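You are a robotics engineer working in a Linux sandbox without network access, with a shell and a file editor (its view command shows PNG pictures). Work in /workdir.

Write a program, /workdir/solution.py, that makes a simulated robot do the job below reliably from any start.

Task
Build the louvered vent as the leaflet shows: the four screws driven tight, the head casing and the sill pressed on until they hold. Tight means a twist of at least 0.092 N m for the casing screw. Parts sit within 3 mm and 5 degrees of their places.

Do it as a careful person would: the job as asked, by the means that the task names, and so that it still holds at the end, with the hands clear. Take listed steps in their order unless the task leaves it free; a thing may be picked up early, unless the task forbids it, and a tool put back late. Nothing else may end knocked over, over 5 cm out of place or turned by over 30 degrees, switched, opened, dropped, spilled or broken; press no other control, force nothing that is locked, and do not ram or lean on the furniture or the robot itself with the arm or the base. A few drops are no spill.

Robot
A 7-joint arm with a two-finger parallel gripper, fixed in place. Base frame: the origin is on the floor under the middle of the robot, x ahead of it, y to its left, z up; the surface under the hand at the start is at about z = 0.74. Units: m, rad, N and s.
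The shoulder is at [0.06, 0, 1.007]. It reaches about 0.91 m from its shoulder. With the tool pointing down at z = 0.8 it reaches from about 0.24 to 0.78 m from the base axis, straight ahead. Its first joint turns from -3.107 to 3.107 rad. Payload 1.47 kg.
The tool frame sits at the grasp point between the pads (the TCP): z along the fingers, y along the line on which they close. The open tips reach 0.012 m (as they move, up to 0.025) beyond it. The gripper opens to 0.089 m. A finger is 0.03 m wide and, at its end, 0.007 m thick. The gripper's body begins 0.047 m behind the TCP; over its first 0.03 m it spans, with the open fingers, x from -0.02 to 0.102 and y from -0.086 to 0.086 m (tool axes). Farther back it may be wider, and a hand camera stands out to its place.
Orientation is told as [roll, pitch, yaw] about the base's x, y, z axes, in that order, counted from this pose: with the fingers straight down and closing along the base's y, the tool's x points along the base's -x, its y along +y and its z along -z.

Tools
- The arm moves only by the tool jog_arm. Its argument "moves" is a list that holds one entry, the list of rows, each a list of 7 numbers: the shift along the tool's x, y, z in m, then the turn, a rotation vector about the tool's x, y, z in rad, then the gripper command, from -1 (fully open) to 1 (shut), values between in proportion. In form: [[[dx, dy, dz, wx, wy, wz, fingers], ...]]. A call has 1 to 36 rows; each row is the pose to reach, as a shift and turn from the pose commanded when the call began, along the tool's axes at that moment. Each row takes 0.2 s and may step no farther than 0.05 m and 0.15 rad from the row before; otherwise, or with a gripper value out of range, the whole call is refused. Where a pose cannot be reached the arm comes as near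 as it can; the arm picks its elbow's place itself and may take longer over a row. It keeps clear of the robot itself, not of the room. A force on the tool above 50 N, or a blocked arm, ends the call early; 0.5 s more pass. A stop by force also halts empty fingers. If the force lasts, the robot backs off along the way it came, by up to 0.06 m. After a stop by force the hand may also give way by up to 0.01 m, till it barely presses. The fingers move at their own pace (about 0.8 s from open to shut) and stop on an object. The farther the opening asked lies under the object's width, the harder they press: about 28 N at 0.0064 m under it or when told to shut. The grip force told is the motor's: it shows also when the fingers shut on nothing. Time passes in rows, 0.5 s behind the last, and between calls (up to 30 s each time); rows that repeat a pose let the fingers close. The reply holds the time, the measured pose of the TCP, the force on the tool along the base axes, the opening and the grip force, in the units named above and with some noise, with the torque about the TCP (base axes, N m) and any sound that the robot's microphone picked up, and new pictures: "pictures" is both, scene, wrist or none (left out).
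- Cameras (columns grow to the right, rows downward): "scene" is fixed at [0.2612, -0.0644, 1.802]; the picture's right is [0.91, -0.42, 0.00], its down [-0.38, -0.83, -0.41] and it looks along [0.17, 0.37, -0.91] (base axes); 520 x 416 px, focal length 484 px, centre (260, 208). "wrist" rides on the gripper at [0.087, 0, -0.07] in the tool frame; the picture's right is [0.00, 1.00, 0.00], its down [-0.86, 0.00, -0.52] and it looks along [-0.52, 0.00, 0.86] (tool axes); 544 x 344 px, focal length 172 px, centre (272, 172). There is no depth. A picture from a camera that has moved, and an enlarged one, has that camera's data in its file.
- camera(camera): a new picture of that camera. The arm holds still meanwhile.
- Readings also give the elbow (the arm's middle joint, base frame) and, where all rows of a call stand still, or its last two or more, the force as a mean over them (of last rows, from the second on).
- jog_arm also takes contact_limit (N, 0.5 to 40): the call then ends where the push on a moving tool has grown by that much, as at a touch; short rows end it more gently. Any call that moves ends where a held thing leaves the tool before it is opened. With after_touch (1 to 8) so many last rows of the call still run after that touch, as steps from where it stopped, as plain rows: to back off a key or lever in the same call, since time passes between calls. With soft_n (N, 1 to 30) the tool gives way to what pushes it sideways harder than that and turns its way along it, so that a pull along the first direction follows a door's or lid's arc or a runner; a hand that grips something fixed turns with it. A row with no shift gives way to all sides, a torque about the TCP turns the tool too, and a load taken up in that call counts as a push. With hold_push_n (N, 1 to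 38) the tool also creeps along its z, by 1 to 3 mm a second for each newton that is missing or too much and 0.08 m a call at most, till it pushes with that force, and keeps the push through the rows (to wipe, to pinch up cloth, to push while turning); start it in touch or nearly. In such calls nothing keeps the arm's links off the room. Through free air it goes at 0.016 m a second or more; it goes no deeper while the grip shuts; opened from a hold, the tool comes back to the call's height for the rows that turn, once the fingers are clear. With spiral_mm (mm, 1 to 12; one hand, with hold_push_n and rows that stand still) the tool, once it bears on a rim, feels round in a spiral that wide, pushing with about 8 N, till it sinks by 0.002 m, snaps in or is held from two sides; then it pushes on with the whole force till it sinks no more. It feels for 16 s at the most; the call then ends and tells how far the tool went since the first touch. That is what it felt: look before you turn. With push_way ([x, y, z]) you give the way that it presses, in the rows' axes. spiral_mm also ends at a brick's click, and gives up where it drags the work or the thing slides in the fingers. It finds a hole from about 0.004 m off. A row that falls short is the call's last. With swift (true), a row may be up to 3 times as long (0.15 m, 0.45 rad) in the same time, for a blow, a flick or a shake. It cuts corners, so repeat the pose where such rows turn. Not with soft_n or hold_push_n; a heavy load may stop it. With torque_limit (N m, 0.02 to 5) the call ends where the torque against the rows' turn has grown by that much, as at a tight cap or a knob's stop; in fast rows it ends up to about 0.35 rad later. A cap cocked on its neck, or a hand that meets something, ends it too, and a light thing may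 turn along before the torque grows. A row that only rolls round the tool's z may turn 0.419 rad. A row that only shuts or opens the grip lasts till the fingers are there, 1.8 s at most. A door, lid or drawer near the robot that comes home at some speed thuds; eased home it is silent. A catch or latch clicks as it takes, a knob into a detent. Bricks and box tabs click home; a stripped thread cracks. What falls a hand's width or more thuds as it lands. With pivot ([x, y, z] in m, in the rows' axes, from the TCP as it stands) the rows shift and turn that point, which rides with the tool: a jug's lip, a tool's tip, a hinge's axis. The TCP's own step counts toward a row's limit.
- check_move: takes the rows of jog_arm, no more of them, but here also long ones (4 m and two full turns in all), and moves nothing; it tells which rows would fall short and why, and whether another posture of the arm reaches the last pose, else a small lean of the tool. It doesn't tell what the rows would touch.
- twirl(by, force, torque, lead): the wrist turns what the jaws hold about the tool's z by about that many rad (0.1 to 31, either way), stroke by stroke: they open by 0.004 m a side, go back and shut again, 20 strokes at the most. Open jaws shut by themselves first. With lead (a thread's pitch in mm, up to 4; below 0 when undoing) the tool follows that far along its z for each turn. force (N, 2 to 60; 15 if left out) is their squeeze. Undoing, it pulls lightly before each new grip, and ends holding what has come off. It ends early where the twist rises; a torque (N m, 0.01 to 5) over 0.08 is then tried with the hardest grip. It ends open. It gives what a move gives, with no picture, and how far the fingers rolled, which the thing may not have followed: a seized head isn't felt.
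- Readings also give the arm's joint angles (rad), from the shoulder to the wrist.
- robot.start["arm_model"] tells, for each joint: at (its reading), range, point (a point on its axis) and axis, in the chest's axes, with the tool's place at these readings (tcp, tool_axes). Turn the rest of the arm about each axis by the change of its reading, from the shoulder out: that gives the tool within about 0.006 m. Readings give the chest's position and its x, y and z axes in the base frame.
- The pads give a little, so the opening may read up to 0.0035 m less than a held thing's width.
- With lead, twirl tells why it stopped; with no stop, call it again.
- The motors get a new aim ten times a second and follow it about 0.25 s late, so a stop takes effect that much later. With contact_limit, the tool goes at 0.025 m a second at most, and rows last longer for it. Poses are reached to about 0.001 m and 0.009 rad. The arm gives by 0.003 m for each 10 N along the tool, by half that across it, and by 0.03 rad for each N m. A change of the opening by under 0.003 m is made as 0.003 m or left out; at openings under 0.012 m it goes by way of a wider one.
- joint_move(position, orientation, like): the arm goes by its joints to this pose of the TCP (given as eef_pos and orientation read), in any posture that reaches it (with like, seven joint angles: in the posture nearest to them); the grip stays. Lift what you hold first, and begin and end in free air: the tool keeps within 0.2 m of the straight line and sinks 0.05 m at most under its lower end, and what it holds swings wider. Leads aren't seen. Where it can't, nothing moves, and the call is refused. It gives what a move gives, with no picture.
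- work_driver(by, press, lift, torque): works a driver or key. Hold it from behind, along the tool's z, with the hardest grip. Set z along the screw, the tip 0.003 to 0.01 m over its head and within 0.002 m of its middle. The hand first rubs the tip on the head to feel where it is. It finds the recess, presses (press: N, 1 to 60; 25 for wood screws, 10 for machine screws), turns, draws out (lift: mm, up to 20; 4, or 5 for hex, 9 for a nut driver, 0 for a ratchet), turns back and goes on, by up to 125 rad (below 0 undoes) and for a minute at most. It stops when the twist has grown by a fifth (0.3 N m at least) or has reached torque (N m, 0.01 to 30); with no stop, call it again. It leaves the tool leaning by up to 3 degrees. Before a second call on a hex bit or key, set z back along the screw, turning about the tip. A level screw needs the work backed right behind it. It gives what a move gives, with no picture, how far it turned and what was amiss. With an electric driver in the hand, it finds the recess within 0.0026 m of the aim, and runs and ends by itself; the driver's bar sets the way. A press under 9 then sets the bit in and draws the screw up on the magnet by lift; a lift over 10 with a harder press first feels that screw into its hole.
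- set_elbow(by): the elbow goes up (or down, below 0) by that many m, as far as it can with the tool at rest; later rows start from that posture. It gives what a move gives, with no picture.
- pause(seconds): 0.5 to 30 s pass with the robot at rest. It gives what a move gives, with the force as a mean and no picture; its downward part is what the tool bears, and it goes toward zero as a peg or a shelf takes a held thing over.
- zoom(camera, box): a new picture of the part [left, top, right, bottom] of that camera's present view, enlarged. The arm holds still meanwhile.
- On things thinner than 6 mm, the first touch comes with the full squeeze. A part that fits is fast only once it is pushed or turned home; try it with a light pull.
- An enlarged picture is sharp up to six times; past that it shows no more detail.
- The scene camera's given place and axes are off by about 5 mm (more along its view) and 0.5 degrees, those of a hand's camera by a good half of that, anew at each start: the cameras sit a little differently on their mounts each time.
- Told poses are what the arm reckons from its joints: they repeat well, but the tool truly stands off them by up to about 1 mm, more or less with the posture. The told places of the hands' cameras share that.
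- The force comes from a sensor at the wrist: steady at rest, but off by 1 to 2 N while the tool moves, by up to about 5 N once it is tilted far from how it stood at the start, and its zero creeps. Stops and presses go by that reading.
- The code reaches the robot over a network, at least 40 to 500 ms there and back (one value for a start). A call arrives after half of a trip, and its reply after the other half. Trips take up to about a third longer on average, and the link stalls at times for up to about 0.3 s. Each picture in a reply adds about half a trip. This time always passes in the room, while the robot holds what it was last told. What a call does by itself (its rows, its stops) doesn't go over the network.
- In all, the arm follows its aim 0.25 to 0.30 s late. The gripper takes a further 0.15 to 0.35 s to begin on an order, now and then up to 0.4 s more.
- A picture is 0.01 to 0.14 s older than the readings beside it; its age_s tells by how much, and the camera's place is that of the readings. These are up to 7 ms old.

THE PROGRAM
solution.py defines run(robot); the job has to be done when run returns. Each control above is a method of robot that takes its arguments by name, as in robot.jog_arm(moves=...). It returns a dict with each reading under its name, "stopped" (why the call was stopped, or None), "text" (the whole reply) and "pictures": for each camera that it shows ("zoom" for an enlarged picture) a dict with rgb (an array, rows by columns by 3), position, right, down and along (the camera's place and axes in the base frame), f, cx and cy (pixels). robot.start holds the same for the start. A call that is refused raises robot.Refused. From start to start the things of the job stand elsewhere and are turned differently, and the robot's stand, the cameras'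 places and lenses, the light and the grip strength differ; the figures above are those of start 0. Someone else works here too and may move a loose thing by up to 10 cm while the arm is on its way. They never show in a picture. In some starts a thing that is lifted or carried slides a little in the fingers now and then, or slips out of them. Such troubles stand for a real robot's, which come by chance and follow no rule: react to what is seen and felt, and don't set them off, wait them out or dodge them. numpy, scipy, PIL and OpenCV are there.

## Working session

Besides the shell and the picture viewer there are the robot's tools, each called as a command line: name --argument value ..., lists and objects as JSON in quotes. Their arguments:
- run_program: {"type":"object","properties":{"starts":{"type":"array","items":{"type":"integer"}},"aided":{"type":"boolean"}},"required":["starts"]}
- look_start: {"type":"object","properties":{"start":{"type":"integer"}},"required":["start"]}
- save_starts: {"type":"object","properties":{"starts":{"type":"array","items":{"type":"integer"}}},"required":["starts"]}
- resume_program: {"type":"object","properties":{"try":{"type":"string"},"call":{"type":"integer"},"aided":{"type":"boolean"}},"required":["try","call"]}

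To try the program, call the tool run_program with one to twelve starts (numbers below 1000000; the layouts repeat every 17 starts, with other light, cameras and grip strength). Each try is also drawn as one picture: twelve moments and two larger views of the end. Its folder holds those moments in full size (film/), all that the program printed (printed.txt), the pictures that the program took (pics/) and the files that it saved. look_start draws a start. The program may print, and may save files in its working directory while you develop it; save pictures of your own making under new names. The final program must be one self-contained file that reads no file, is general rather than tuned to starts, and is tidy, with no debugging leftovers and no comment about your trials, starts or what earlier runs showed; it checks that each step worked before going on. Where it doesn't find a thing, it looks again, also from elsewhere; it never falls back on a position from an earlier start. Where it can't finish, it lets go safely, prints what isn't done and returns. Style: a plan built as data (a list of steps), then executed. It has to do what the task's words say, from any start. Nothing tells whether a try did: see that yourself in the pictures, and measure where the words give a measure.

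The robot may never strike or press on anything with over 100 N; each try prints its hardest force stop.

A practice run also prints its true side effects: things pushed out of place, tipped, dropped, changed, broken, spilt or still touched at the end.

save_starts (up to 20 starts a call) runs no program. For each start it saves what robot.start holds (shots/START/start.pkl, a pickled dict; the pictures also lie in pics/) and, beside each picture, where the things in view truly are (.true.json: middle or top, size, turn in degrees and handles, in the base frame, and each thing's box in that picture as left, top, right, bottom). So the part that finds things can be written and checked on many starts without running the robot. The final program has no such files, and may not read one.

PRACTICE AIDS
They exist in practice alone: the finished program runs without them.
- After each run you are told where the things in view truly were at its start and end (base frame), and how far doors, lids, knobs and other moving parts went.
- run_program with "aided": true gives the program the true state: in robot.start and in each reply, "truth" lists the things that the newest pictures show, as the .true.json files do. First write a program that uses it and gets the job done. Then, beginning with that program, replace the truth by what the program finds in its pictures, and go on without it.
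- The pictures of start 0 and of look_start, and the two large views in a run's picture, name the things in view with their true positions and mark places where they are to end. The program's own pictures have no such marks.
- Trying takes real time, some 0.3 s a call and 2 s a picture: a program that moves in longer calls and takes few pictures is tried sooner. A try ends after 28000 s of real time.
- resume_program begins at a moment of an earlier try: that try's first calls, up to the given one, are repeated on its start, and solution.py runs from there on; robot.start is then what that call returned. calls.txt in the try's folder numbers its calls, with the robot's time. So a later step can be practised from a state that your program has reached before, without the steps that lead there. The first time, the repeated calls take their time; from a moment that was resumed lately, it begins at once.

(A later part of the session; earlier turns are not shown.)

```bash
cd /workdir/runs; sed -n '/== stand screw 4/,$p' 088_start106/log.txt | cut -c1-190
```

```text
[371] == stand screw 4 t 721.1
[373]    search thin steel [('0.21', 388, -188), ('0.20', 329, -161), ('0.20', 428, -235)]
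[375]    search thin steel [('0.24', 264, -38), ('0.22', 298, -52), ('0.21', 232, -238), ('0.21', 185, -207)]
[376]    search thin steel [('0.22', 424, -42), ('0.21', 298, -54), ('0.20', 351, -7), ('0.19', 263, -38)]
[377]    search thin steel [('0.24', 264, -38), ('0.21', 298, -51), ('0.21', 351, -8), ('0.19', 252, -70)]
[378]    search thin steel [('0.21', 174, -188), ('0.21', 114, -203), ('0.20', 81, -222), ('0.19', 247, -84)]
[379]    search thin steel [('0.24', 197, -228), ('0.22', 234, -238), ('0.22', 229, -278), ('0.20', 173, -188)]
[380]    search thin steel [('0.20', 380, -208), ('0.20', 227, -280), ('0.18', 415, -212), ('0.18', 461, -258)]
[381]    search thin steel [('0.20', 357, -211), ('0.19', 603, -169), ('0.19', 396, -187), ('0.18', 425, -166)]
[383]    search thin steel [('0.23', 353, -12), ('0.22', 298, -55), ('0.22', 265, -43)]
[385]    search thin steel [('0.23', 199, -227), ('0.22', 234, -236), ('0.19', 156, -92)]
[387]    search thin steel [('0.30', 439, 138), ('0.25', 255, -19), ('0.24', 449, 108), ('0.23', 349, -17)]
[388]    search thin steel [('0.45', 439, 136), ('0.21', 450, 107), ('0.17', 575, 242), ('0.17', 547, 264)]
[389]    search thin steel [('0.22', 439, 137), ('0.20', 390, 96), ('0.18', 422, 278), ('0.17', 394, 300)]
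[390]    search thin steel [('0.20', 238, -35), ('0.17', 213, 233), ('0.17', 247, 205), ('0.17', 196, -41)]
[391]    search thin steel [('0.21', 296, -54), ('0.21', 85, -91), ('0.21', 348, -17), ('0.20', 255, -20)]
[392]    search thin steel [('0.21', 392, -191), ('0.20', 420, -47), ('0.19', 389, -44), ('0.18', 356, -219)]
[393]    search thin steel [('0.20', 418, -42), ('0.18', 538, -172), ('0.17', 602, -115), ('0.17', 603, -2)]
[395]    search thin steel [('0.44', 440, 137), ('0.24', 449, 108), ('0.23', 420, -5)]
[396]    fit screw share 0.96 at [439.3 135.9   0. ] d [ 0.7 -0.9  0. ] [0.  0.  1.4]
[396]    fit screw share 0.48 at [447.4 114.3   0. ] d [-0.7  0.3  0. ] [0.  0.  1.6]
[397]    SWEEP [ -0. -50.   0.] [ 0.   0.6 -0.8] 0.7367594797601604
[400]     jog_arm {'contact_limit': 2} stop: stopped in row 9: touch [] F [0.5, 0.8, -0.3] M [0.0, -0.03, -0.04] gap 0.0 z 0.7672
[400]    feel short 6.8 tcp [460.5 109.8  27.4] q [-0.   1.3  0.   0.8  0.8  0.7  0.3]
[402]    feel short 0.6 tcp [460.1  59.6  28. ] q [-0.1  1.1  0.1  1.1  0.8  0.6  0.1]
[405]    search thin steel [('0.45', 439, 137), ('0.24', 449, 107), ('0.22', 390, -1)]
[406]    fit screw share 0.92 at [439.4 136.    0. ] d [ 0.9 -0.5  0. ] [0.  0.  0.8]
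[406]    fit screw share 0.53 at [446.9 114.7   0. ] d [-0.4  0.3  0. ] [ 0.  0. -0.]
[407]    SWEEP [-12.9 -48.3   0. ] [ 0.1  0.5 -0.9] 0.7329116063397089
[410]     jog_arm {'contact_limit': 2} stop: stopped in row 10: touch [] F [0.0, 0.7, -0.1] M [-0.04, 0.0, -0.02] gap 0.0 z 0.7644
[410]    feel short 2.5 tcp [460.  110.6  24.6] q [ 0.1  1.3 -0.1  0.8  0.6  0.7  0.8]
[412]    feel short -0.1 tcp [446.6  61.5  25. ] q [ 0.1  1.  -0.1  1.2  0.6  0.5  0.6]
[415]    search thin steel [('0.47', 438, 136), ('0.24', 442, 106), ('0.21', 376, -3)]
[416]    fit screw share 0.92 at [438.5 135.4   0. ] d [0.2 0.4 0. ] [ 0.   0.  -2.3]
[416]    fit screw share 0.59 at [442.2 113.2   0. ] d [0.3 0.3 0. ] [ 0.   0.  -1.5]
[417]    SWEEP [ -0. -80.   0.] [ 0.   0.6 -0.8] 0.22109432363079307
[420]     jog_arm {'contact_limit': 2} stop: stopped in row 9: touch [] F [0.2, 0.7, -0.6] M [0.01, -0.05, -0.03] gap 0.0 z 0.7626
[420]    feel short 2.2 tcp [439.9 144.3  22.8] q [0.  1.4 0.1 0.6 0.6 0.7 0.4]
[422]     jog_arm {'contact_limit': 5} stop: stopped in row 2: touch [] F [0.4, 0.6, -0.7] M [-0.01, 0.0, -0.02] gap 0.0 z 0.765
[422]    feel short 45.4 tcp [440.7 109.4  25.2] q [-0.1  1.2  0.2  1.   0.7  0.6  0.3]
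[425]    search thin steel [('0.47', 437, 102), ('0.24', 443, 72), ('0.21', 396, 29)]
[426]    fit screw share 1.00 at [437.9 102.5   0. ] d [-0.4  0.8  0. ] [ 0.  0. -2.]
[426]    fit screw share 0.46 at [441.6  79.8   0. ] d [ 0.5 -0.   0. ] [ 0.   0.  -1.5]
[427]    SWEEP [ -0. -80.   0.] [ 0.   0.5 -0.9] 0.5380217327057849
[430]     jog_arm {'contact_limit': 2} stop: stopped in row 10: touch [] F [0.5, 0.8, -0.5] M [-0.03, -0.02, -0.02] gap 0.0 z 0.7642
[430]    feel short 2.3 tcp [439.6 113.1  24.4] q [0.  1.3 0.  0.7 0.5 0.8 0.5]
[432]    feel short 0.2 tcp [439.7  32.9  25.5] q [-0.1  1.   0.1  1.3  0.6  0.6  0.3]
[435]    search thin steel [('0.48', 438, 24), ('0.27', 442, -6), ('0.21', 349, -17)]
[436]    fit screw share 1.00 at [439.2  24.1   0. ] d [0.  0.9 0. ] [ 0.   0.  -3.5]
[436]    fit screw share 0.58 at [442.3   1.3   0. ] d [0.1 0.4 0. ] [ 0.   0.  -3.2]
[439]    PINCH 0.02 0.0 40.00000000000001
[443]    fit screw share 0.61 at [438.9  24.3   0. ] d [-0.3 -0.3  0. ] [0.  0.  0.1]
[445]     jog_arm {'contact_limit': 2} stop: stopped in row 7: touch [] F [0.3, 1.1, -0.4] M [-0.02, -0.02, -0.04] gap 0.0199 z 0.7697
[445]    feel short 4.7 tcp [440.3  20.4  29.9] q [-0.1  1.  -0.   1.3  1.   0.7 -1.7]
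[447]    shut screw True 8.8 tool z [ -9.  64. -77.]
[450]     jog_arm {'contact_limit': 2.5} stop: stopped in row 6: touch [] F [0.3, 0.7, -0.5] M [0.01, 0.08, 0.06] gap 0.0088 z 0.7693
[450]    feel short 4.3 tcp [ 146.7 -191.3   29.5] q [-0.1  0.3  0.   2.3  0.7  1.  -2.6]
[452] PRINT stand screw 4: the screw does not come to lie where it can be taken
[455]    search thin steel [('0.47', 145, -189), ('0.24', 171, -204), ('0.22', 235, -239)]
[456]    fit screw share 0.95 at [ 144.4 -189.6    0. ] d [ 0.1 -0.4  0. ] [0. 0. 2.]
[456]    fit screw share 0.51 at [ 165.4 -199.1    0. ] d [ 0.  -0.6  0. ] [0.  0.  3.6]
[457]    PINCH 0.02 0.0 54.99999999999999
[461]    UNWIND [-0.3  0.3  1.1  2.3 -1.1  1.5  2.6] [ 0.7  0.1  0.   2.4 -0.9  1.3  2.5] took 2.199999999999932
[463]    fit screw share 0.90 at [ 143.7 -189.8    0. ] d [-0.6 -0.4  0. ] [ 0.   0.  -0.6]
[465]     jog_arm {'contact_limit': 2} stop: stopped in row 7: touch [] F [-0.2, 0.4, 0.2] M [-0.05, -0.01, -0.02] gap 0.0199 z 0.7668
[465]    feel short 3.8 tcp [ 134.9 -184.9   27. ] q [ 0.7  0.4  0.   2.3 -1.   1.1  2.7]
[467]    shut screw True 8.8 tool z [ 74. -35. -57.]
[471]    feel short 0.0 tcp [112.8 -52.5  94.3] q [ 0.5  0.6 -0.   1.5  0.   1.5 -0. ]
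[475]    fit screw head share 0.93 at [105.5 -74.   63. ] d [-0.2 -0.9  0. ] [0. 0. 0.]
[475] == drive screw 1 t 934.0
[475] PRINT exit
```

```bash
cd /workdir/runs/087_start106; python3 - <<'E'
import cv2,numpy as np
ids=['452','462','473','484','495','507','517','528','648']
ims=[]
for i in ids:
    im=cv2.imread(f'pics/{i}_zoom.png'); cv2.putText(im,i,(5,20),0,0.7,(0,255,255),2); ims.append(im)
cv2.imwrite('/workdir/pics/a.png',np.vstack([np.hstack(ims[k:k+3]) for k in (0,3,6)]))
E
```

```text
(no output)
```

View /workdir/pics/a.png

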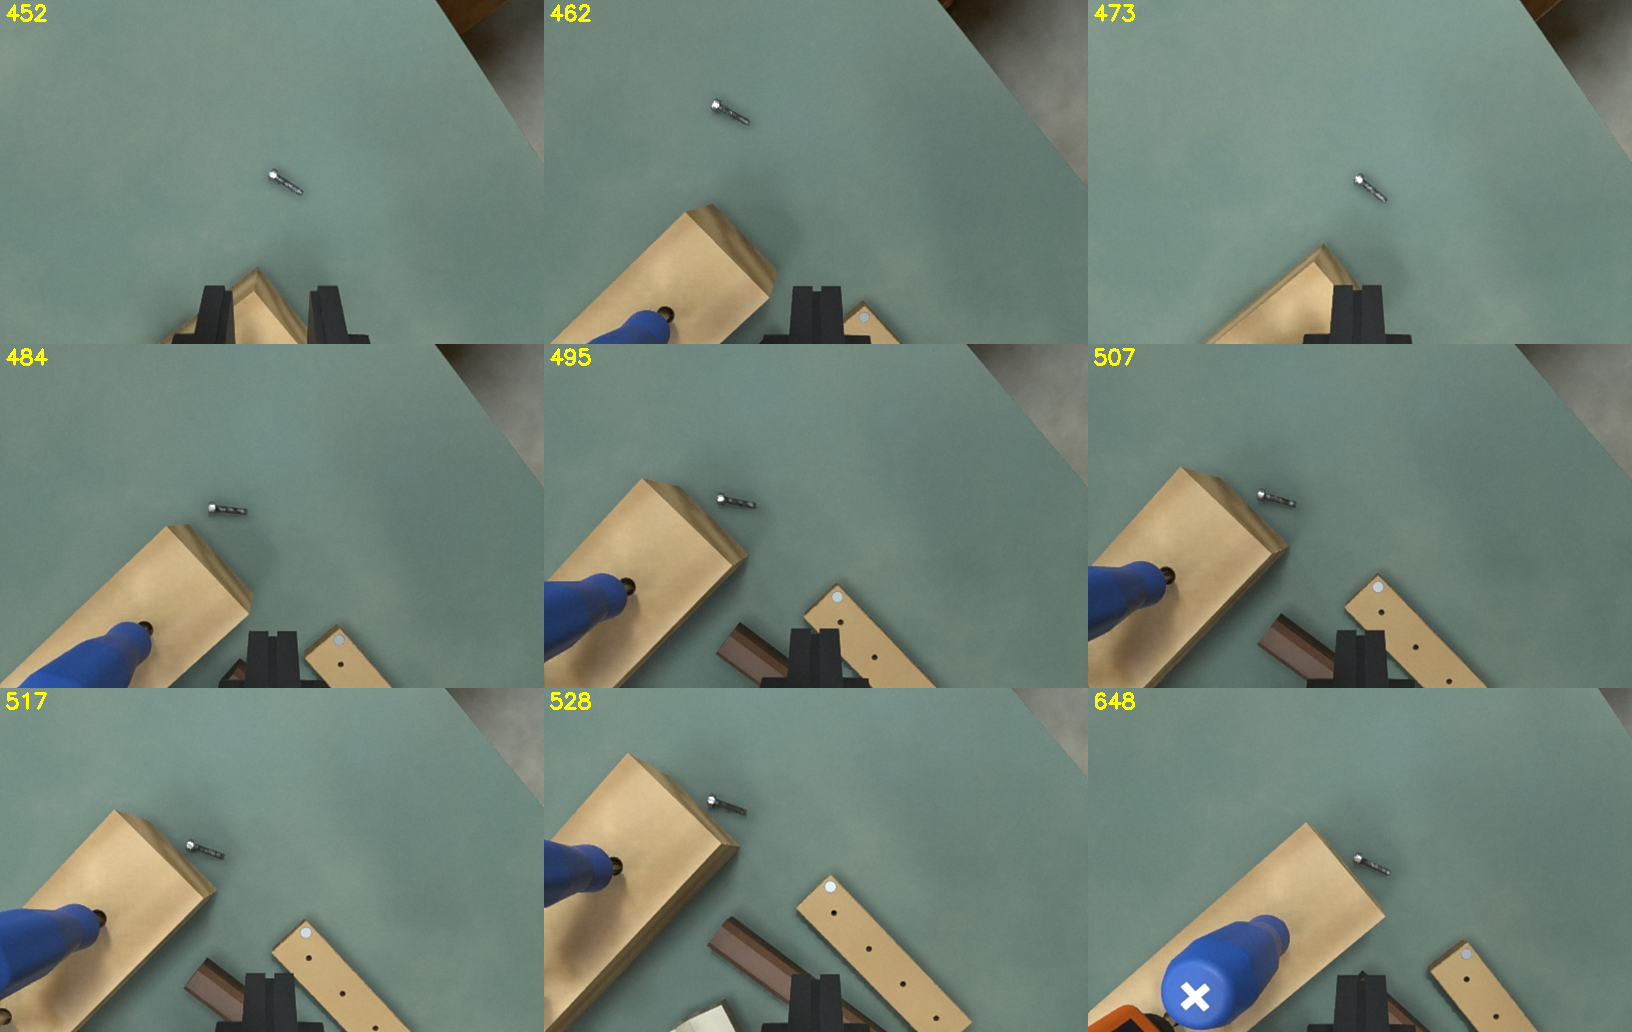

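```bash
cd /workdir/runs; sed -n '/== near side casing/,/== stand screw 2/p' 088_start101/log.txt | cut -c1-175 | awk 'NR<=175'; ls /workdir/dev
```

```text
[246] == near side casing t 522.4
[248]    search cream [('0.81', -45, -218), ('0.67', -8, -220), ('0.67', -81, -215)]
[249]    fit side casing share 1.00 at [ -43.8 -218.4    0. ] d [-0.7  0.7  0. ] [ 0.   0.  -0.9]
[249]    fit side casing share 1.00 at [ -43.8 -218.4    0. ] d [ 0.7 -0.7  0. ] [ 0.   0.  -0.9]
[253]    UNWIND [ 1.8  0.1 -0.8  2.5  0.1  0.6 -1.4] [ 0.9  0.   0.   2.5 -0.   0.6 -1.4] took 2.099999999999909
[255]    fit side casing share 0.95 at [ -44.3 -218.7    0. ] d [0.4 0.4 0. ] [0. 0. 0.]
[257]    feel short -0.4 tcp [ -58.9 -217.8   24.6] q [ 0.9  0.2  0.   2.5 -0.   0.5 -1.4]
[258]    shut side casing True 32.0 tool z [  -0.   -0. -100.]
[260]     jog_arm {} stop: stopped in row 20: the held thing left the tool; the commanded pose is now the measured one [] F [-0.2, -0.5, -0.2] M [0.06, -0.03, -0.01] gap 0.0 z
[260]    FOLLOW stopped in row 20: the held thing left the tool; the commanded pose is now the measured one q [ 85.  22.  -7. 212.   4.  79.  54.] want [ 74.  35.   0. 193.   
[261] PRINT near side casing: the side casing slipped out of the fingers
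[265]    search cream [('0.63', -19, -128), ('0.59', -30, -159), ('0.55', -9, -96)]
[266]    fit side casing share 0.32 at [ -19.9 -130.1    0. ] d [-2.5 -0.2  0. ] [0.  0.  0.8]
[266]    fit side casing share 0.32 at [ -19.9 -130.1    0. ] d [2.5 0.2 0. ] [0.  0.  0.8]
[267]    fit side casing share 0.14 at [ -25.4 -147.6    0. ] d [12.7 -0.6  0. ] [0.  0.  0.8]
[267]    fit side casing share 0.14 at [ -25.4 -147.6    0. ] d [-12.7   0.6   0. ] [0.  0.  0.8]
[270]    UNWIND [ 1.4 -0.5 -1.3  2.6  0.8  0.8 -2.2] [ 0.  -0.1 -0.   2.6  1.2  1.2 -2.4] took 2.6000000000000227
[279]    UNWIND [ 1.4 -0.6 -0.5  2.4 -0.4  0.8  0.3] [ 0.8 -0.5  0.   2.4  0.   0.8 -0. ] took 1.8000000000000682
[280]    search cream [('0.63', -19, -128)]
[280]    FITS ['0.42 0.9', '0.22 1.0']
[280]    SURVEY side casing 1.3090747662104485 0.4238215771764607 [ -26.  -149.6   44.6] [[ 0.3 -0.9 -0.3]
 [ 0.9  0.4 -0.1]
 [ 0.2 -0.3  0.9]]
[286]    feel short -0.1 tcp [ -9.9 -99.3  82.4] q [ 1.   0.2 -0.1  2.3 -0.1  0.4 -2.7]
[287]    closed to 0.0
[288]    shut side casing False 46.5 tool z [  7.  23. -97.]
[289] PRINT near side casing: the fingers missed the side casing
[300]    UNWIND [ 1.6 -0.4 -0.7  2.4 -0.4  0.8  0.3] [ 0.8 -0.3  0.   2.4  0.   0.8 -0. ] took 2.0
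[302]    search cream [('0.66', 10, -139)]
[302]    FITS ['0.55 0.9', '0.56 0.9']
[302]    SURVEY side casing 1.423693858430772 0.5553602102714141 [  -3.4 -158.9   41.5] [[ 0.4 -0.9  0.1]
 [ 0.9  0.3 -0.3]
 [ 0.2  0.2  0.9]]
[308]    feel short -0.6 tcp [  16.4 -109.9   78.4] q [ 0.9  0.2 -0.1  2.3 -0.1  0.4 -2.7]
[309]     jog_arm {} stop: stopped in row 1: the held thing left the tool; the commanded pose is now the measured one [] F [-0.9, -0.1, -0.3] M [-0.01, -0.14, -0.01] gap 0.0 z
[309]    closed to 0.0
[310]    shut side casing False 46.0 tool z [  8.  22. -97.]
[311] PRINT near side casing: the fingers missed the side casing
[320]    UNWIND [ 2.1  0.5 -0.7  1.9 -0.6  1.4  2.3] [ 1.5  0.4  0.   1.9 -0.8  1.6  2.5] took 1.8000000000000682
[324]    search cream [('0.61', -1, -136)]
[324]    FITS ['0.43 0.9', '0.08 1.0']
[324]    SURVEY side casing 1.3449381636722773 0.43259073950164917 [  -8.4 -157.9   42.5] [[-0.3  0.9 -0.3]
 [-0.9 -0.3 -0.1]
 [-0.2  0.3  0.9]]
[329]    feel short 0.4 tcp [   6.5 -107.6   80.7] q [ 1.   0.2 -0.2  2.3 -0.1  0.4  0.3]
[330]    closed to 0.0
[331]    shut side casing False 46.0 tool z [  7.  23. -97.]
[332] PRINT near side casing: the fingers missed the side casing
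[343]    UNWIND [ 1.5 -0.4 -0.6  2.4 -0.3  0.8  0.2] [ 0.8 -0.3  0.   2.4  0.   0.8 -0. ] took 1.8999999999999773
[345]    search cream [('0.64', 11, -160)]
[345]    FITS ['0.50 -1.0', '0.71 1.0']
[345]    SURVEY side casing 1.3661242676921328 0.7058333997899306 [   6.  -162.3   35.6] [[ 0.3 -1.   0. ]
 [ 0.9  0.3 -0.3]
 [ 0.2  0.1  1. ]]
[350]    feel short -0.3 tcp [  21.6 -112.3   73.1] q [ 0.7  0.2  0.1  2.3 -0.2  0.3  0.4]
[351]    shut side casing True 32.5 tool z [  7.  23. -97.]
[351]    draw out [-1.3 -4.7 19.4] 0.07670421467413287 [-0.4  2.3  0.3]
[352]    feel short -0.1 tcp [  19.6 -116.9   92.9] q [ 0.7  0.2  0.1  2.3 -0.2  0.4  0.4]
[353]    feel short 0.1 tcp [  19.8 -117.5  167.7] q [ 0.7  0.   0.1  2.3 -0.1  0.6  0.3]
[355]     jog_arm {'contact_limit': 2.5} stop: stopped in row 8: touch [] F [-0.6, 0.1, -0.7] M [-0.05, -0.03, 0.0] gap 0.0325 z 0.7711
[355]    feel short 3.8 tcp [  60.8 -190.9   31. ] q [ 0.6  0.2  0.   2.4 -0.   0.5  1.4]
[368]    search cream [('0.80', 0, -190)]
[368]    FITS ['0.48 -1.0', '1.00 1.0', '1.00 1.0', '1.00 1.0', '0.25 0.0', '0.21 0.1', '0.49 -1.0', '0.49 -1.0', '0.21 0.1', '0.25 0.0']
[368]    SURVEY side casing 1.42302748880515 0.9962866771397711 [   0.8 -190.1    6. ] [[ 1.  0. -0.]
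 [-0.  1. -0.]
 [ 0.  0.  1.]]
[371]    fit side casing share 1.00 at [   1.2 -190.2    0. ] d [ 0.3 -0.2  0. ] [ 0.  0. -0.]
[373]    feel short -0.5 tcp [  16.2 -190.4   24.5] q [ 0.9  0.2 -0.2  2.4  0.1  0.5  1.5]
[374]    shut side casing True 32.0 tool z [   0.    0. -100.]
[378]     jog_arm {'contact_limit': 4} stop: stopped in row 13: touch [] F [0.0, -0.3, -1.0] M [-0.02, -0.01, 0.01] gap 0.032 z 0.8151
[378]    feel short 2.5 tcp [ 15.4 -73.9  75. ] q [ 0.9  0.4 -0.2  1.9  0.1  0.8  1.5]
[380] == check the near side casing t 851.4
[383]    hole [-104.2  -73.3   63. ]
[385]    hole [105.8 -73.2  63. ]
[385] == stand screw 1 t 860.2
[387]    search thin steel [('0.44', 448, -146), ('0.22', 263, -228), ('0.21', 259, -26), ('0.21', 229, -227)]
[388]    search thin steel [('0.44', 448, -144), ('0.24', 421, -39), ('0.21', 444, -112), ('0.21', 352, -35)]
[389]    search thin steel [('0.41', 191, -1), ('0.23', 201, 128), ('0.22', 220, -13), ('0.22', 260, -26)]
[390]    search thin steel [('0.42', 128, -110), ('0.34', 174, -223), ('0.22', 191, 1), ('0.20', 156, -99)]
[391]    search thin steel [('0.46', 175, -223), ('0.23', 205, -219), ('0.21', 263, -228), ('0.20', 137, -185)]
[392]    search thin steel [('0.19', 336, -236), ('0.18', 261, -226), ('0.18', 409, -277), ('0.17', 401, -201)]
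[393]    search thin steel [('0.48', 449, -145), ('0.24', 444, -115), ('0.19', 396, -185), ('0.18', 525, -277)]
[395]    search thin steel [('0.47', 447, -146), ('0.25', 444, -115), ('0.23', 418, -40)]
[396]    fit screw share 1.00 at [ 448.  -145.3    0. ] d [ 0.4 -0.9  0. ] [0.  0.  3.9]
[396]    fit screw share 0.52 at [ 445.  -122.4    0. ] d [-0.3 -0.9  0. ] [0.  0.  5.4]
[397]    PINCH 0.015000000000000001 0.0 0.0
[400]    fit screw share 0.95 at [ 448.1 -145.7    0. ] d [-0.4 -0.   0. ] [ 0.   0.  -0.8]
[402]     jog_arm {'contact_limit': 2} stop: stopped in row 7: touch [] F [-0.5, 0.0, -0.7] M [-0.02, -0.05, 0.01] gap 0.0152 z 0.7656
[402]    feel short 3.6 tcp [ 448.3 -145.2   25.5] q [ 0.2  0.9 -0.2  1.4  0.2  0.9 -1. ]
[404]    shut screw True 8.8 tool z [   0.    0. -100.]
[407]     jog_arm {'contact_limit': 2.5} stop: stopped in row 6: touch [] F [-0.4, 0.1, -0.8] M [-0.04, -0.08, 0.02] gap 0.0088 z 0.7655
[407]    feel short 3.5 tcp [ 469.5 -166.9   25.4] q [ 0.1  0.9 -0.2  1.4  0.2  0.9 -1. ]
[411]    search thin steel [('0.45', 470, -166), ('0.22', 391, -188), ('0.21', 464, -136)]
[412]    fit screw share 1.00 at [ 469.3 -165.8    0. ] d [0.1 0.6 0. ] [ 0.   0.  -3.5]
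[412]    fit screw share 0.52 at [ 466.1 -143.     0. ] d [0.  0.6 0. ] [ 0.   0.  -2.8]
[413]    PINCH 0.02 0.0 54.99999999999999
[416]    fit screw share 0.56 at [ 469.3 -166.1    0. ] d [-0.3  0.   0. ] [ 0.   0.  -0.3]
[418]     jog_arm {'contact_limit': 2} stop: stopped in row 7: touch [] F [-0.6, -0.1, -1.0] M [0.12, -0.13, -0.02] gap 0.02 z 0.7669
[418]    feel short 3.6 tcp [ 471.4 -176.5   26.8] q [-0.3  0.8  0.1  1.7  1.4  0.8 -2.3]
[420]    closed to 0.0
[421]    shut screw False 20.0 tool z [-10.  81. -57.]
[422] PRINT stand screw 1: the fingers missed the screw
[425]    search thin steel [('0.44', 470, -103), ('0.21', 390, -186), ('0.21', 466, -72)]
[426]    fit screw share 0.93 at [ 469.4 -103.3    0. ] d [-0.3  0.6  0. ] [ 0.   0.  -3.1]
[426]    fit screw share 0.49 at [466.2 -80.4   0. ] d [0.3 0.6 0. ] [ 0.   0.  -2.9]
[427]    PINCH 0.02 0.0 54.99999999999999
[430]    fit screw share 0.58 at [ 469.9 -103.5    0. ] d [-0.3 -0.4  0. ] [ 0.   0.  -0.1]
[432]     jog_arm {'contact_limit': 2} stop: stopped in row 7: touch [] F [-0.7, 0.0, -0.5] M [0.07, -0.12, -0.04] gap 0.02 z 0.7672
[432]    feel short 3.9 tcp [ 472.2 -113.8   27.1] q [-0.3  0.9  0.2  1.5  1.3  0.7 -2.2]
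[434]    shut screw True 8.8 tool z [-11.  81. -58.]
[439]     jog_arm {'contact_limit': 2.5} stop: stopped in row 8: touch [] F [-0.5, 0.4, -0.3] M [0.04, -0.01, -0.01] gap 0.0088 z 0.8421
[439]    feel short 6.7 tcp [-86.1  66.5 102. ] q [ 1.   0.8 -0.3  1.4  0.9  1.   1.4]
[442]     jog_arm {'contact_limit': 2.5} stop: stopped in row 8: touch [] F [-0.3, 0.3, -0.4] M [0.04, 0.04, 0.0] gap 0.0088 z 0.8424
[442]    feel short 7.0 tcp [-86.9  67.2 102.3] q [ 1.   0.8 -0.3  1.4  0.9  1.   1.4]
[445]     jog_arm {'contact_limit': 2.5} stop: stopped in row 8: touch [] F [-0.2, 0.0, 0.0] M [0.03, 0.01, -0.01] gap 0.0088 z 0.8424
[445]    feel short 7.0 tcp [-84.9  66.6 102.3] q [ 1.   0.8 -0.3  1.4  0.9  1.   1.4]
[448]     jog_arm {'contact_limit': 2.5} stop: stopped in row 8: touch [] F [-0.2, 0.1, -0.4] M [0.06, 0.01, -0.01] gap 0.0088 z 0.8422
[448]    feel short 6.8 tcp [-86.2  65.5 102.1] q [ 1.   0.8 -0.3  1.4  0.9  1.   1.4]
[451]     jog_arm {'contact_limit': 2.5} stop: stopped in row 8: touch [] F [-0.3, 0.2, -0.5] M [0.1, 0.01, -0.02] gap 0.0088 z 0.8423
[451]    feel short 6.9 tcp [-85.6  67.3 102.2] q [ 1.   0.8 -0.3  1.4  0.9  1.   1.4]
[454]     jog_arm {'contact_limit': 2.5} stop: stopped in row 6: touch [] F [0.0, 0.0, -0.3] M [0.06, 0.03, 0.0] gap 0.0088 z 0.8423
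[454]    feel short 6.9 tcp [-87.9  66.2 102.2] q [ 1.   0.8 -0.3  1.4  0.9  1.   1.4]
[457]     jog_arm {'contact_limit': 2.5} stop: stopped in row 6: touch [] F [0.0, 0.2, -0.5] M [0.06, 0.04, 0.01] gap 0.0088 z 0.8422
[457]    feel short 6.8 tcp [-86.6  68.5 102.1] q [ 1.   0.8 -0.3  1.4  0.9  1.   1.4]
[460]     jog_arm {'contact_limit': 2.5} stop: stopped in row 8: touch [] F [-0.4, -0.3, -0.3] M [0.08, 0.0, -0.01] gap 0.0088 z 0.8421
[460]    feel short 6.7 tcp [-85.3  65.3 102. ] q [ 1.   0.8 -0.3  1.4  0.9  1.   1.4]
[463]     jog_arm {'contact_limit': 2.5} stop: stopped in row 8: touch [] F [-0.3, 0.2, -0.1] M [0.05, 0.01, 0.0] gap 0.0088 z 0.8421
[463]    feel short 6.7 tcp [-84.5  67.2 102. ] q [ 1.   0.8 -0.3  1.4  0.9  1.   1.4]
[466]     jog_arm {'contact_limit': 2.5} stop: stopped in row 7: touch [] F [-0.3, 0.2, -0.4] M [0.06, 0.0, 0.0] gap 0.0088 z 0.8422
[466]    feel short 6.8 tcp [-87.5  67.7 102.1] q [ 1.   0.8 -0.3  1.4  0.9  1.   1.4]
[469]     jog_arm {'contact_limit': 2.5} stop: stopped in row 6: touch [] F [-0.4, -0.2, -0.2] M [0.09, -0.06, -0.06] gap 0.0088 z 0.8423
[469]    feel short 6.9 tcp [-83.7  66.1 102.2] q [ 1.   0.8 -0.3  1.4  0.9  1.   1.4]
[472]     jog_arm {'contact_limit': 2.5} stop: stopped in row 8: touch [] F [-0.4, 0.1, -0.1] M [0.07, 0.0, -0.01] gap 0.0088 z 0.8422
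[472]    feel short 6.8 tcp [-88.1  66.7 102.1] q [ 1.   0.8 -0.3  1.4  0.9  1.   1.4]
[475]     jog_arm {'contact_limit': 2.5} stop: stopped in row 8: touch [] F [-0.5, -0.2, -0.7] M [0.12, -0.01, -0.03] gap 0.0088 z 0.8422
[475]    feel short 6.8 tcp [-87.3  68.7 102.1] q [ 1.   0.8 -0.3  1.4  0.9  1.   1.5]
[478]     jog_arm {'contact_limit': 2.5} stop: stopped in row 7: touch [] F [-0.3, 0.3, -0.4] M [0.02, -0.01, 0.01] gap 0.0088 z 0.8423
[478]    feel short 6.9 tcp [-84.2  65.2 102.2] q [ 1.   0.8 -0.3  1.4  0.9  1.   1.4]
[481]     jog_arm {'contact_limit': 2.5} stop: stopped in row 6: touch [] F [-0.3, 0.1, -0.4] M [0.08, 0.0, -0.03] gap 0.0088 z 0.8423
[481]    feel short 6.9 tcp [-83.4  67.3 102.2] q [ 1.   0.8 -0.3  1.4  0.9  1.   1.4]
[484]     jog_arm {'contact_limit': 2.5} stop: stopped in row 8: touch [] F [-0.3, 0.2, -0.5] M [0.05, 0.02, -0.01] gap 0.0088 z 0.8421
[484]    feel short 6.7 tcp [-88.8  68.2 102. ] q [ 1.   0.8 -0.3  1.4  0.9  1.   1.5]
[487]     jog_arm {'contact_limit': 2.5} stop: stopped in row 8: touch [] F [-0.3, 0.2, -0.4] M [0.04, 0.0, 0.0] gap 0.0088 z 0.8422
[487]    feel short 6.8 tcp [-82.9  65.8 102.1] q [ 1.   0.8 -0.3  1.4  0.9  1.   1.4]
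[490]     jog_arm {'contact_limit': 2.5} stop: stopped in row 8: touch [] F [-0.6, 0.2, -0.4] M [0.05, -0.02, -0.01] gap 0.0088 z 0.8422
[490]    feel short 6.8 tcp [-90.3  66.8 102.1] q [ 1.   0.8 -0.3  1.4  0.9  1.   1.5]
[493]     jog_arm {'contact_limit': 2.5} stop: stopped in row 8: touch [] F [-0.9, -0.1, 0.1] M [0.08, -0.08, -0.05] gap 0.0088 z 0.8422
[493]    feel short 6.8 tcp [-89.3  69.  102.1] q [ 1.   0.8 -0.3  1.4  0.9  1.   1.5]
[496]     jog_arm {'contact_limit': 2.5} stop: stopped in row 8: touch [] F [-0.5, -0.1, -0.5] M [0.08, -0.02, -0.03] gap 0.0088 z 0.8423
[496]    feel short 6.9 tcp [-82.7  64.3 102.2] q [ 1.   0.8 -0.3  1.4  0.9  1.   1.4]
[499]     jog_arm {'contact_limit': 2.5} stop: stopped in row 6: touch [] F [-0.7, 0.0, -0.5] M [0.05, -0.04, -0.02] gap 0.0088 z 0.8423
[499]    feel short 6.9 tcp [-82.2  66.9 102.2] q [ 1.   0.8 -0.3  1.4  0.9  1.   1.4]
[501] PRINT stand screw 1: the screw does not go into its hole
[505]     jog_arm {'contact_limit': 2.5} stop: stopped in row 9: touch [] F [-0.6, -0.1, -0.2] M [0.09, -0.04, -0.04] gap 0.0088 z 0.8422
[505]    feel short 6.8 tcp [-86.2  67.  102.1] q [ 1.   0.8 -0.3  1.4  0.8  1.   1.5]
[508]     jog_arm {'contact_limit': 2.5} stop: stopped in row 8: touch [] F [-0.6, -0.2, -0.6] M [0.12, -0.02, -0.05] gap 0.0088 z 0.8422
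[508]    feel short 6.8 tcp [-87.4  67.7 102.1] q [ 1.   0.8 -0.3  1.4  0.8  1.   1.5]
[511]     jog_arm {'contact_limit': 2.5} stop: stopped in row 8: touch [] F [-0.2, 0.1, -0.6] M [0.09, 0.03, 0.0] gap 0.0088 z 0.8422
[511]    feel short 6.8 tcp [-84.5  66.5 102.1] q [ 1.   0.8 -0.3  1.4  0.8  1.   1.5]
[514]     jog_arm {'contact_limit': 2.5} stop: stopped in row 8: touch [] F [-0.6, 0.2, -0.4] M [0.04, -0.04, -0.02] gap 0.0088 z 0.8423
[514]    feel short 6.9 tcp [-86.2  66.2 102.2] q [ 1.   0.8 -0.3  1.4  0.8  1.   1.5]
[517]     jog_arm {'contact_limit': 2.5} stop: stopped in row 7: touch [] F [-0.6, 0.0, -0.2] M [0.06, -0.04, -0.03] gap 0.0088 z 0.8423
[517]    feel short 6.9 tcp [-85.4  68.1 102.2] q [ 0.9  0.8 -0.3  1.4  0.8  1.   1.5]
[520]     jog_arm {'contact_limit': 2.5} stop: stopped in row 8: touch [] F [-0.6, 0.0, -0.4] M [0.07, -0.02, -0.02] gap 0.0088 z 0.8422
[520]    feel short 6.8 tcp [-87.1  66.4 102.1] q [ 1.   0.8 -0.2  1.4  0.8  1.   1.5]
[523]     jog_arm {'contact_limit': 2.5} stop: stopped in row 8: touch [] F [-0.9, 0.0, -0.6] M [0.1, -0.04, -0.05] gap 0.0088 z 0.842
[523]    feel short 6.6 tcp [-86.4  68.7 101.9] q [ 0.9  0.8 -0.2  1.4  0.8  1.   1.5]
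[526]     jog_arm {'contact_limit': 2.5} stop: stopped in row 7: touch [] F [-0.4, 0.2, -0.7] M [0.05, -0.02, -0.02] gap 0.0088 z 0.8422
[526]    feel short 6.8 tcp [-85.6  65.3 102.1] q [ 0.9  0.8 -0.2  1.4  0.8  1.   1.5]
[529]     jog_arm {'contact_limit': 2.5} stop: stopped in row 8: touch [] F [-0.2, 0.2, -0.3] M [0.05, 0.01, 0.0] gap 0.0088 z 0.8421
[529]    feel short 6.7 tcp [-84.4  67.4 102. ] q [ 0.9  0.8 -0.2  1.4  0.8  1.   1.5]
[532]     jog_arm {'contact_limit': 2.5} stop: stopped in row 7: touch [] F [-0.6, 0.1, -0.4] M [0.06, -0.05, -0.04] gap 0.0088 z 0.8423
[532]    feel short 6.9 tcp [-88.5  68.  102.2] q [ 0.9  0.8 -0.2  1.4  0.8  1.   1.5]
[535]     jog_arm {'contact_limit': 2.5} stop: stopped in row 8: touch [] F [-0.2, -0.3, -0.6] M [0.12, 0.03, -0.01] gap 0.0088 z 0.8422
[535]    feel short 6.8 tcp [-83.5  66.  102.1] q [ 0.9  0.8 -0.2  1.4  0.8  1.   1.5]
base0.py
cal0.npy
data.py
dbg.py
dv.sh
e1.py
e10.py
e11.py
e12.py
e13.py
e14.py
e15.py
e2.py
e3.py
e4.py
e5.py
e6.py
e7.py
e8.py
e9.py
e_.py
ed.py
fl.py
kin.py
lg.py
lib.py
mk.py
off.py
p1_core.py
p2_parts.py
p3_vision.py
p4_old.txt
p4_room.py
p5_job.py
sh.py
sl.py
t1.py
t10.py
t11.py
t12.py
t13.py
t14.py
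t15.py
t16.py
t17.py
t18.py
t19.py
t2.py
t20.py
t21.py
t22.py
t23.py
t24.py
t25.py
t26.py
t27.py
t28.py
t29.py
t3.py
t30.py
t31.py
t32.py
t33.py
t34.py
t35.py
t36.py
t37.py
t38.py
t39.py
t4.py
t40.py
t41.py
t42.py
t43.py
t44.py
t45.py
t46.py
t47.py
t48.py
t49.py
t5.py
t50.py
t51.py
t52.py
t53.py
t54.py
t55.py
t56.py
t57.py
t58.py
t6.py
t60.py
t61.py
t62.py
t7.py
t8.py
t9.py
t_bit.py
t_lean.py
t_seat.py
u.py
v.sh
vv.sh
wrap.py
x_1.py
x_a.py
x_d.py
x_j.py
x_l.py
x_p.py
x_r.py
x_room.py
x_s.py
x_t.py
x_v.py
```

```bash
cd /workdir/runs; sed -n '/== check the far/,/== near side/p' 088_start101/log.txt | cut -c1-175; sed -n '/^\[567\]/,/== stand screw 3/p' 088_start101/log.txt | cut -c1-175 | grep -v jog_arm; cd ../dev; cat off.py; cat t62.py | head -50
```

```text
[242] == check the far side casing t 513.4
[244]    hole [-104.9   74.2   63. ]
[246]    hole [105.1  74.1  63. ]
[246] == near side casing t 522.4
[567] PRINT stand screw 1: the screw does not go into its hole
[571]    feel short 5.0 tcp [ 471.5 -115.9   29.1] q [-0.5  0.9  0.4  1.6  1.1  0.6 -2.1]
[575]    search thin steel [('0.46', 469, -104), ('0.24', 466, -73), ('0.22', 388, -188)]
[576]    fit screw share 0.94 at [ 470.  -103.7    0. ] d [ 0.4 -1.2  0. ] [0.  0.  4.9]
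[576]    fit screw share 0.49 at [466.6 -80.8   0. ] d [-0.3 -1.   0. ] [0. 0. 6.]
[577]    PINCH 0.02 0.0 54.99999999999999
[580]    fit screw share 0.63 at [ 470.3 -104.2    0. ] d [-0.5 -0.2  0. ] [0.  0.  0.4]
[582]    feel short 3.7 tcp [ 472.6 -115.2   26.9] q [-0.5  0.9  0.5  1.6  1.1  0.6 -2.1]
[584]    shut screw True 8.8 tool z [-12.  81. -57.]
[589]    feel short 6.9 tcp [-84.8  66.1 102.4] q [ 0.9  0.8 -0.2  1.4  0.8  0.9  1.5]
[592]    feel short 6.8 tcp [-85.8  66.8 102.3] q [ 0.9  0.8 -0.2  1.4  0.8  0.9  1.5]
[595]    feel short -0.0 tcp [-83.8  65.7  95.5] q [ 0.9  0.8 -0.2  1.4  0.8  0.9  1.5]
[599]    fit screw head share 0.91 at [-104.6   74.3   63. ] d [ 0.4 -0.2  0. ] [0. 0. 0.]
[599] == stand screw 2 t 1219.0
[601]    search thin steel [('0.43', 190, -3), ('0.26', 152, -99), ('0.23', 133, 98)]
[602]    fit screw share 0.90 at [191.1  -1.7   0. ] d [0.4 1.4 0. ] [ 0.   0.  -5.2]
[602]    fit screw share 0.46 at [212.2 -11.4   0. ] d [-0.4  0.9  0. ] [ 0.  0. -6.]
[605]    PINCH 0.028452365234813988 25.0 0.0
[608]    fit screw share 0.82 at [191.6  -2.    0. ] d [ 0.6 -0.   0. ] [0.  0.  0.4]
[610]    feel short 3.3 tcp [205.8  -3.5  25.2] q [ 0.7  0.9 -0.3  1.4  0.3  0.9  1.1]
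[612]    shut screw True 4.0 tool z [   0.   -0. -100.]
[615]    feel short 2.5 tcp [ 114.3 -189.3   25.6] q [ 0.8  0.3 -0.3  2.3  0.2  0.5  1.2]
[619]    search thin steel [('0.50', 175, -224), ('0.49', 97, -189), ('0.39', 128, -111)]
[620]    fit screw share 1.00 at [  97.7 -188.1    0. ] d [0.5 0.5 0. ] [ 0.   0.  -1.7]
[620]    fit screw share 0.55 at [ 120.9 -188.4    0. ] d [-0.6  0.3  0. ] [ 0.   0.  -1.9]
[621]    PINCH 0.02 0.0 54.99999999999999
[624]    fit screw share 0.73 at [  97.2 -188.2    0. ] d [-0.5 -0.1  0. ] [ 0.   0.  -0.5]
[626]    feel short 3.7 tcp [  86.1 -187.8   26.9] q [ 1.1  0.5 -0.1  2.2 -1.1  1.1  2.6]
[628]    shut screw True 8.8 tool z [ 82.  -2. -58.]
[632]    feel short 0.0 tcp [121.6  60.6  95.2] q [0.3 0.8 0.2 1.4 0.5 0.8 1.6]
[636]    fit screw head share 0.91 at [105.8  74.7  63. ] d [ 1.  -0.1  0. ] [0. 0. 0.]
[636] == stand screw 3 t 1289.8
__name__='x'; exec(open('/workdir/dev/lg.py').read())
from data import load
import pickle
def offline(i):
    T,p,R,am=load(i,'T'); T=list(T.values())
    start=pickle.load(open(glob.glob(f'/workdir/shots/{i}/start.pkl')[0],'rb'))
    class Rb: pass
    rb=Rb(); rb.start=start
    j=Job(rb); j.frame=Pose(p,R); j.T=T
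    j.eye.calibrate=lambda s,f:(f,0); j.settle_frame()
    j.rack=j.frame@Pose.flat(-0.3,-0.065,0,0); j.room.put("rack", j.rack, *RACK_BOXES); [j.room.put(f"slat {s}", j.slot_pose(s), SLAT.box) for s in range(9)]
    D=[t for t in T if 'electric' in t['name']]
    j.D=D
    return j
if len(sys.argv)>1 and sys.argv[1]=='show':
    for i in range(17):
        j=offline(i); print(i,[(np.round(j.frame.local(t['centre'])*1000),round((t['yaw']-np.degrees(j.frame.yaw))%360)) for t in j.T if 'driver' in t['name']],j.frame.local(j.arm.model.shoulder)*1000)
DRV={0:(262,97,21),3:(238,60,0),14:(260,42,0)}
def with_driver(i):
    j=offline(i)
    if j.D:
        t=j.D[0]; yaw=np.radians(t['yaw']); c=np.array(t['centre'])+0.003*heading(yaw)
    else:
        u,v,a=DRV[i]; c=j.frame@(u*MM,v*MM,0); yaw=j.frame.yaw+a*DEG
    j.driver=Pose.flat(c[0],c[1],j.table+DRIVER_FOOT,yaw); foot=j.on_table(c); stand=Pose.flat(*foot,yaw)
    j.room.put("stand", stand, (-55, 139, -35, 35, 0, 70)); j.room.put("hand driver", stand@Pose((0.081,0,0)), (-18, 18, -18, 18, 0, 198))
    j.room.put("driver", j.driver, (-22, 22, -22, 22, 60, 221)); j.room.drop("unseen")
    return j
__name__='x'; exec(open('/workdir/dev/lg.py').read())
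r=Run('082_start82')
st=r.saved['near side casing'][1][2]['frame'][2]; F=Pose(st['p'],st['R'])
ims=[]
for n in (250,254,265):
    v=r.view(n); 
    us=np.arange(-170,30,0.25)*MM; vs=np.arange(-70,-150,-0.25)*MM
    P=F@np.stack([*np.meshgrid(us,vs),np.full((len(vs),len(us)),0.010)],-1)
    im=View.sample(v.rgb,v.project(P)).copy()
    for val in (-82,-90,-100,-110): 
        y=int((-70-val)*4); im[y,::8]=(255,0,255); cv2.putText(im,str(val),(2,y),0,0.4,(255,255,0),1)
    ims.append(im); print(F.local(v.camera.p)*1000)
Image.fromarray(np.vstack(ims)).save('/workdir/pics/a.png')
```

```bash
cd /workdir/dev; grep -n "^class Lookout" -A75 p3_vision.py; grep -n "^def fit_outline" -A32 p3_vision.py; sed -n 141,200p p3_vision.py
```

```text
251:class Lookout:
252-    """Finds a bar-shaped part in any pose, from several views of it among known things."""
253-
254-    WAYS = 8
255-
256-    def __init__(self, views, part, room, alike):
257-        """alike: how the names of the known things of the part's colour begin."""
258-        self.views, self.part, self.maps = views, part, []
259-        for view in views:
260-            view.depth = room.depths(view, "")
261-            twins = cv2.dilate(np.uint8(room.depths(view, alike) < view.depth + MM), np.ones((5, 5), np.uint8))
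262-            self.maps.append(self._evidence(view, twins))
263-            view.open *= 1 - twins
264-        self.spots, self.axes, self.areas = [], [], []
265-        for axis in range(3):
266-            ticks = [np.linspace(-half, half, 3 + 2 * int(half / 0.007))[1::2] for half in part.half]
267-            ticks[axis] = [part.half[axis]]
268-            face = np.stack(np.meshgrid(*ticks), -1).reshape(-1, 3)
269-            self.spots += list(face)
270-            self.axes += [axis] * len(face)
271-            self.areas += [part.half.prod() / part.half[axis] / len(face)] * len(face)
272-        self.spots, self.areas = np.float32(self.spots), np.float32(self.areas) / sum(self.areas)
273-        rim = [(part.half * np.roll((along, side, -side), axis), np.eye(3)[axis])
274-               for axis in range(3) for side in (1, -1)
275-               for along in np.linspace(-1, 1, 1 + 2 * int(part.half[axis] / 0.006))[1::2]]
276-        self.rim, self.runs = np.float32(rim).transpose(1, 0, 2)
277-
278-    def _evidence(self, view, twins):
279-        """How much each pixel speaks for the part, and how near it is to an unexplained edge of each direction."""
280-        like = np.clip(3 * sum(view.likeness(material) for material, _ in self.part.pieces) - 0.3, 0, 1)
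281-        bends = np.abs(cv2.Laplacian(1 / view.depth, -1))
282-        due = cv2.dilate(np.uint8(bends > 2e-3), np.ones((5, 5), np.uint8))
283-        slopes = [np.int16(100 * cv2.Sobel(view.tones, -1, *order)) for order in ((1, 0), (0, 1))]
284-        edges = cv2.Canny(*slopes, 20, 40, L2gradient=True) > 0
285-        plain = 1 - cv2.dilate(np.uint8(edges), np.ones((7, 7), np.uint8))
286-        steps = cv2.dilate(np.uint8(bends > 0.05), np.ones((3, 3), np.uint8))
287-        gain = 2 * like - 2 + np.where(twins, steps * plain, 1)
288-        edges &= (due == 0) & (cv2.dilate(like, np.ones((5, 5), np.uint8)) > 0.5)
289-        across, down = (np.float32(slope) for slope in slopes)
290-        angle = np.arctan2((2 * across * down).sum(-1), (across ** 2 - down ** 2).sum(-1))
291-        near = []
292-        for way in range(self.WAYS):
293-            along = edges & (np.cos(angle - 2 * np.pi * way / self.WAYS) < -0.8)
294-            near.append(np.exp(-cv2.distanceTransform(np.uint8(~along), cv2.DIST_L2, 3) / 4) * view.open)
295-        return np.float32(gain * view.open), np.vstack(near)
296-
297-    def scores(self, centres, turns):
298-        """How well each of many poses of the part's middle accounts for the pictures."""
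299-        total = 0
300-        for view, (gain, near) in zip(self.views, self.maps):
301-            eye = np.einsum("pi,pij->pj", view.camera.p - centres, turns)
302-            into = (view.camera.R.T @ turns).transpose(0, 2, 1)
303-
304-            def shown(points):
305-                local = points * np.sign(eye)[:, None] @ into + view.camera.local(centres)[:, None]
306-                pixels = view.centre + view.f * local[..., :2] / local[..., 2:]
307-                return local, pixels, local[..., 2] < view.sample(view.depth, pixels) + 3 * MM
308-
309-            local, pixels, seen = shown(self.spots)
310-            facing = np.abs(eye / np.linalg.norm(eye, axis=1, keepdims=True))[:, self.axes]
311-            total += (view.sample(gain, pixels) * seen * facing * (0.3 / local[..., 2]) ** 2) @ self.areas
312-            local, pixels, seen = shown(self.rim)
313-            runs = self.runs @ into
314-            runs = runs[..., :2] - runs[..., 2:] * local[..., :2] / local[..., 2:]
315-            ways = np.round(np.arctan2(runs[..., 1], runs[..., 0]) / np.pi * self.WAYS) % self.WAYS
316-            pixels[..., 1] += ways * len(gain)
317-            total += (view.sample(near, pixels) * seen * np.linalg.norm(runs, axis=-1)).mean(1)
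318-        return total / len(self.views)
319-
320-    def find(self, spot, span, barred, guesses=()):
321-        """The best pose within a span of a spot on the table, and its score. Some guesses are tried too.
322-
323-        barred tells at which of some places the part's middle cannot be.
324-        """
325-        random = np.random.default_rng()
326-        centres = spot + random.uniform((-span, -span, 0), (span, span, 0.09), (30000, 3))
217:def fit_outline(views, part, pose, play, reach):
218-    """Fit a part's outline, found within reach (m). play: how far it may be off in each of six ways.
219-
220-    The outline may show a little swollen or shrunk. Gives the pose, and the share that was found
221-    of those stretches of the outline that tell the worst seen way.
222-    """
223-    play = np.array(play, float)
224-    free = np.flatnonzero(play)
225-    amounts, start = np.zeros(len(free) + 1), pose
226-
227-    def posed(amounts):
228-        change = np.zeros(6)
229-        change[free] = amounts[:-1] * play[free]
230-        return nudge(start, change)
231-
232-    def misses(amounts):
233-        trial = posed(amounts)
234-        pixels = np.vstack([view.project(trial @ points) for view, (points, *_) in found])
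235-        return (((pixels - targets) * normals).sum(1) + 0.5 * amounts[-1]) * scale / slack
236-
237-    for within in (reach, 0.7 * reach, 0.4 * reach, 0.2 * reach, 0):
238-        found = [(view, edges) for view in views for edges in view.edges(part, pose, within)]
239-        if not found:
240-            return start, 0.0
241-        _, normals, targets, scale, falls = map(np.concatenate, zip(*(edges for _, edges in found)))
242-        slack = np.maximum(np.maximum(0.3 * within, 0.3 * MM), 0.7 * scale)
243-        weight = np.clip(falls / 0.3 - 0.3, 0, 1)
244-        amounts = least_squares(lambda a: np.r_[misses(a) * weight, a], amounts, loss="cauchy").x
245-        pose = posed(amounts)
246-    met = (np.abs(misses(amounts)) < 2.5) & (falls > 0.2)
247-    telling = [((misses(amounts + 0.01 * way) - misses(amounts)) / 0.01) ** 2 for way in np.eye(len(amounts))[:-1]]
248-    return pose, min(say @ met / (say.sum() + 1) for say in telling)
249-
            keep = self.shows(pose @ points)
            for j, (other, _) in enumerate(part.pieces):
                if j != i and side > 0 and (other == material or j > i):
                    rim = np.float32(pixels[j][hulls[j]])
                    keep &= [cv2.pointPolygonTest(rim, tuple(p), True) < -1 for p in self.project(pose @ points)]
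            if keep.any():
                yield material, points[keep], normals[keep]

    def _falls(self, likeness, pixels, normals, reach):
        """Where the likeness falls most along each normal (px), and by how much."""
        ticks = np.arange(-reach - 4, reach + 5)
        profile = self.sample(likeness, pixels[:, None] + ticks[:, None] * normals[:, None], cv2.BORDER_REPLICATE)
        fall = ndimage.correlate1d(profile, [0.2, 0.4, 0.4, 0, -0.4, -0.4, -0.2], axis=1)[:, 3:-3]
        ticks, rows = ticks[3:-3], np.arange(len(fall))
        peak = 1 + (fall * (1 - 0.3 * (ticks / reach) ** 2))[:, 1:-1].argmax(1)
        left, middle, right = (fall[rows, peak + k] for k in (-1, 0, 1))
        between = np.clip(0.5 * (right - left) / np.maximum(2 * middle - left - right, 1e-3), -1, 1)
        return ticks[peak] + between, middle

    def edges(self, part, pose, within):
        """For points on a part's outline: their normals, where their edges show, the pixel size, the contrast."""
        for material, points, normals in self._outline(part, pose):
            pixels, scale = self.project(pose @ points), self.pixel_size(pose @ points)
            offsets, falls = self._falls(self.likeness(material), pixels, normals,
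                                         int(np.clip(max(within, MM) / np.median(scale), 3, 60)))
            yield points, normals, pixels + offsets[:, None] * normals, scale, falls

    def fit(self, part, pose, play, reach):
        return fit_outline([self], part, pose, play, reach)

    def hole(self, place, diameter, reach):
        """The pixel of a dark round hole in a level face, near a place; None if there is none."""
        step, radius = diameter / 24, 12
        flat, points = self.flatten(np.exp(self.tones[..., 2]), place, reach + diameter, step)
        ticks = np.arange(-2 * radius, 2 * radius + 1)
        apart = np.hypot(ticks[None], ticks[:, None])
        inner, outer = apart < 0.75 * radius, (apart > 1.2 * radius) & (apart < 1.6 * radius)
        rim = cv2.erode(cv2.blur(flat, (5, 5)), np.uint8(outer))
        contrast = rim - cv2.filter2D(flat, -1, np.float32(inner / inner.sum()))
        contrast = contrast[2 * radius:-2 * radius, 2 * radius:-2 * radius]
        row, column = np.unravel_index(contrast.argmax(), contrast.shape)
        window = np.s_[row:row + len(ticks), column:column + len(ticks)]
        bright, dark = np.median(flat[window][outer]), np.median(flat[window][inner])
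        if contrast.max() < 0.2 * bright or dark >= 0.65 * bright:
            return None
        weight = np.clip(2 * (bright - flat[window]) / (bright - dark) - 0.5, 0, 1) * (apart < 1.4 * radius)
        if not 0.6 < weight.sum() / (np.pi * radius ** 2) < 1.35:
            return None
        return self.project(np.tensordot(weight, points[window], 2) / weight.sum())

    def point(self, side, place, *reaches):
        """The tip of an upright pointed bar on the level of a place, and how clearly it shows.

        side: the bar's outline, by height above the tip and half width.
        reaches: how far from the place to search, along the line of sight and across it.
        """
        sight = place - self.camera.p
        step, way = 0.2 * MM, unit(sight * (1, 1, 0))
        side = side * (sight @ way, -sight[2]) / (-sight[2] - side[:, :1])
        half = int(side.max() / step) + 1
```

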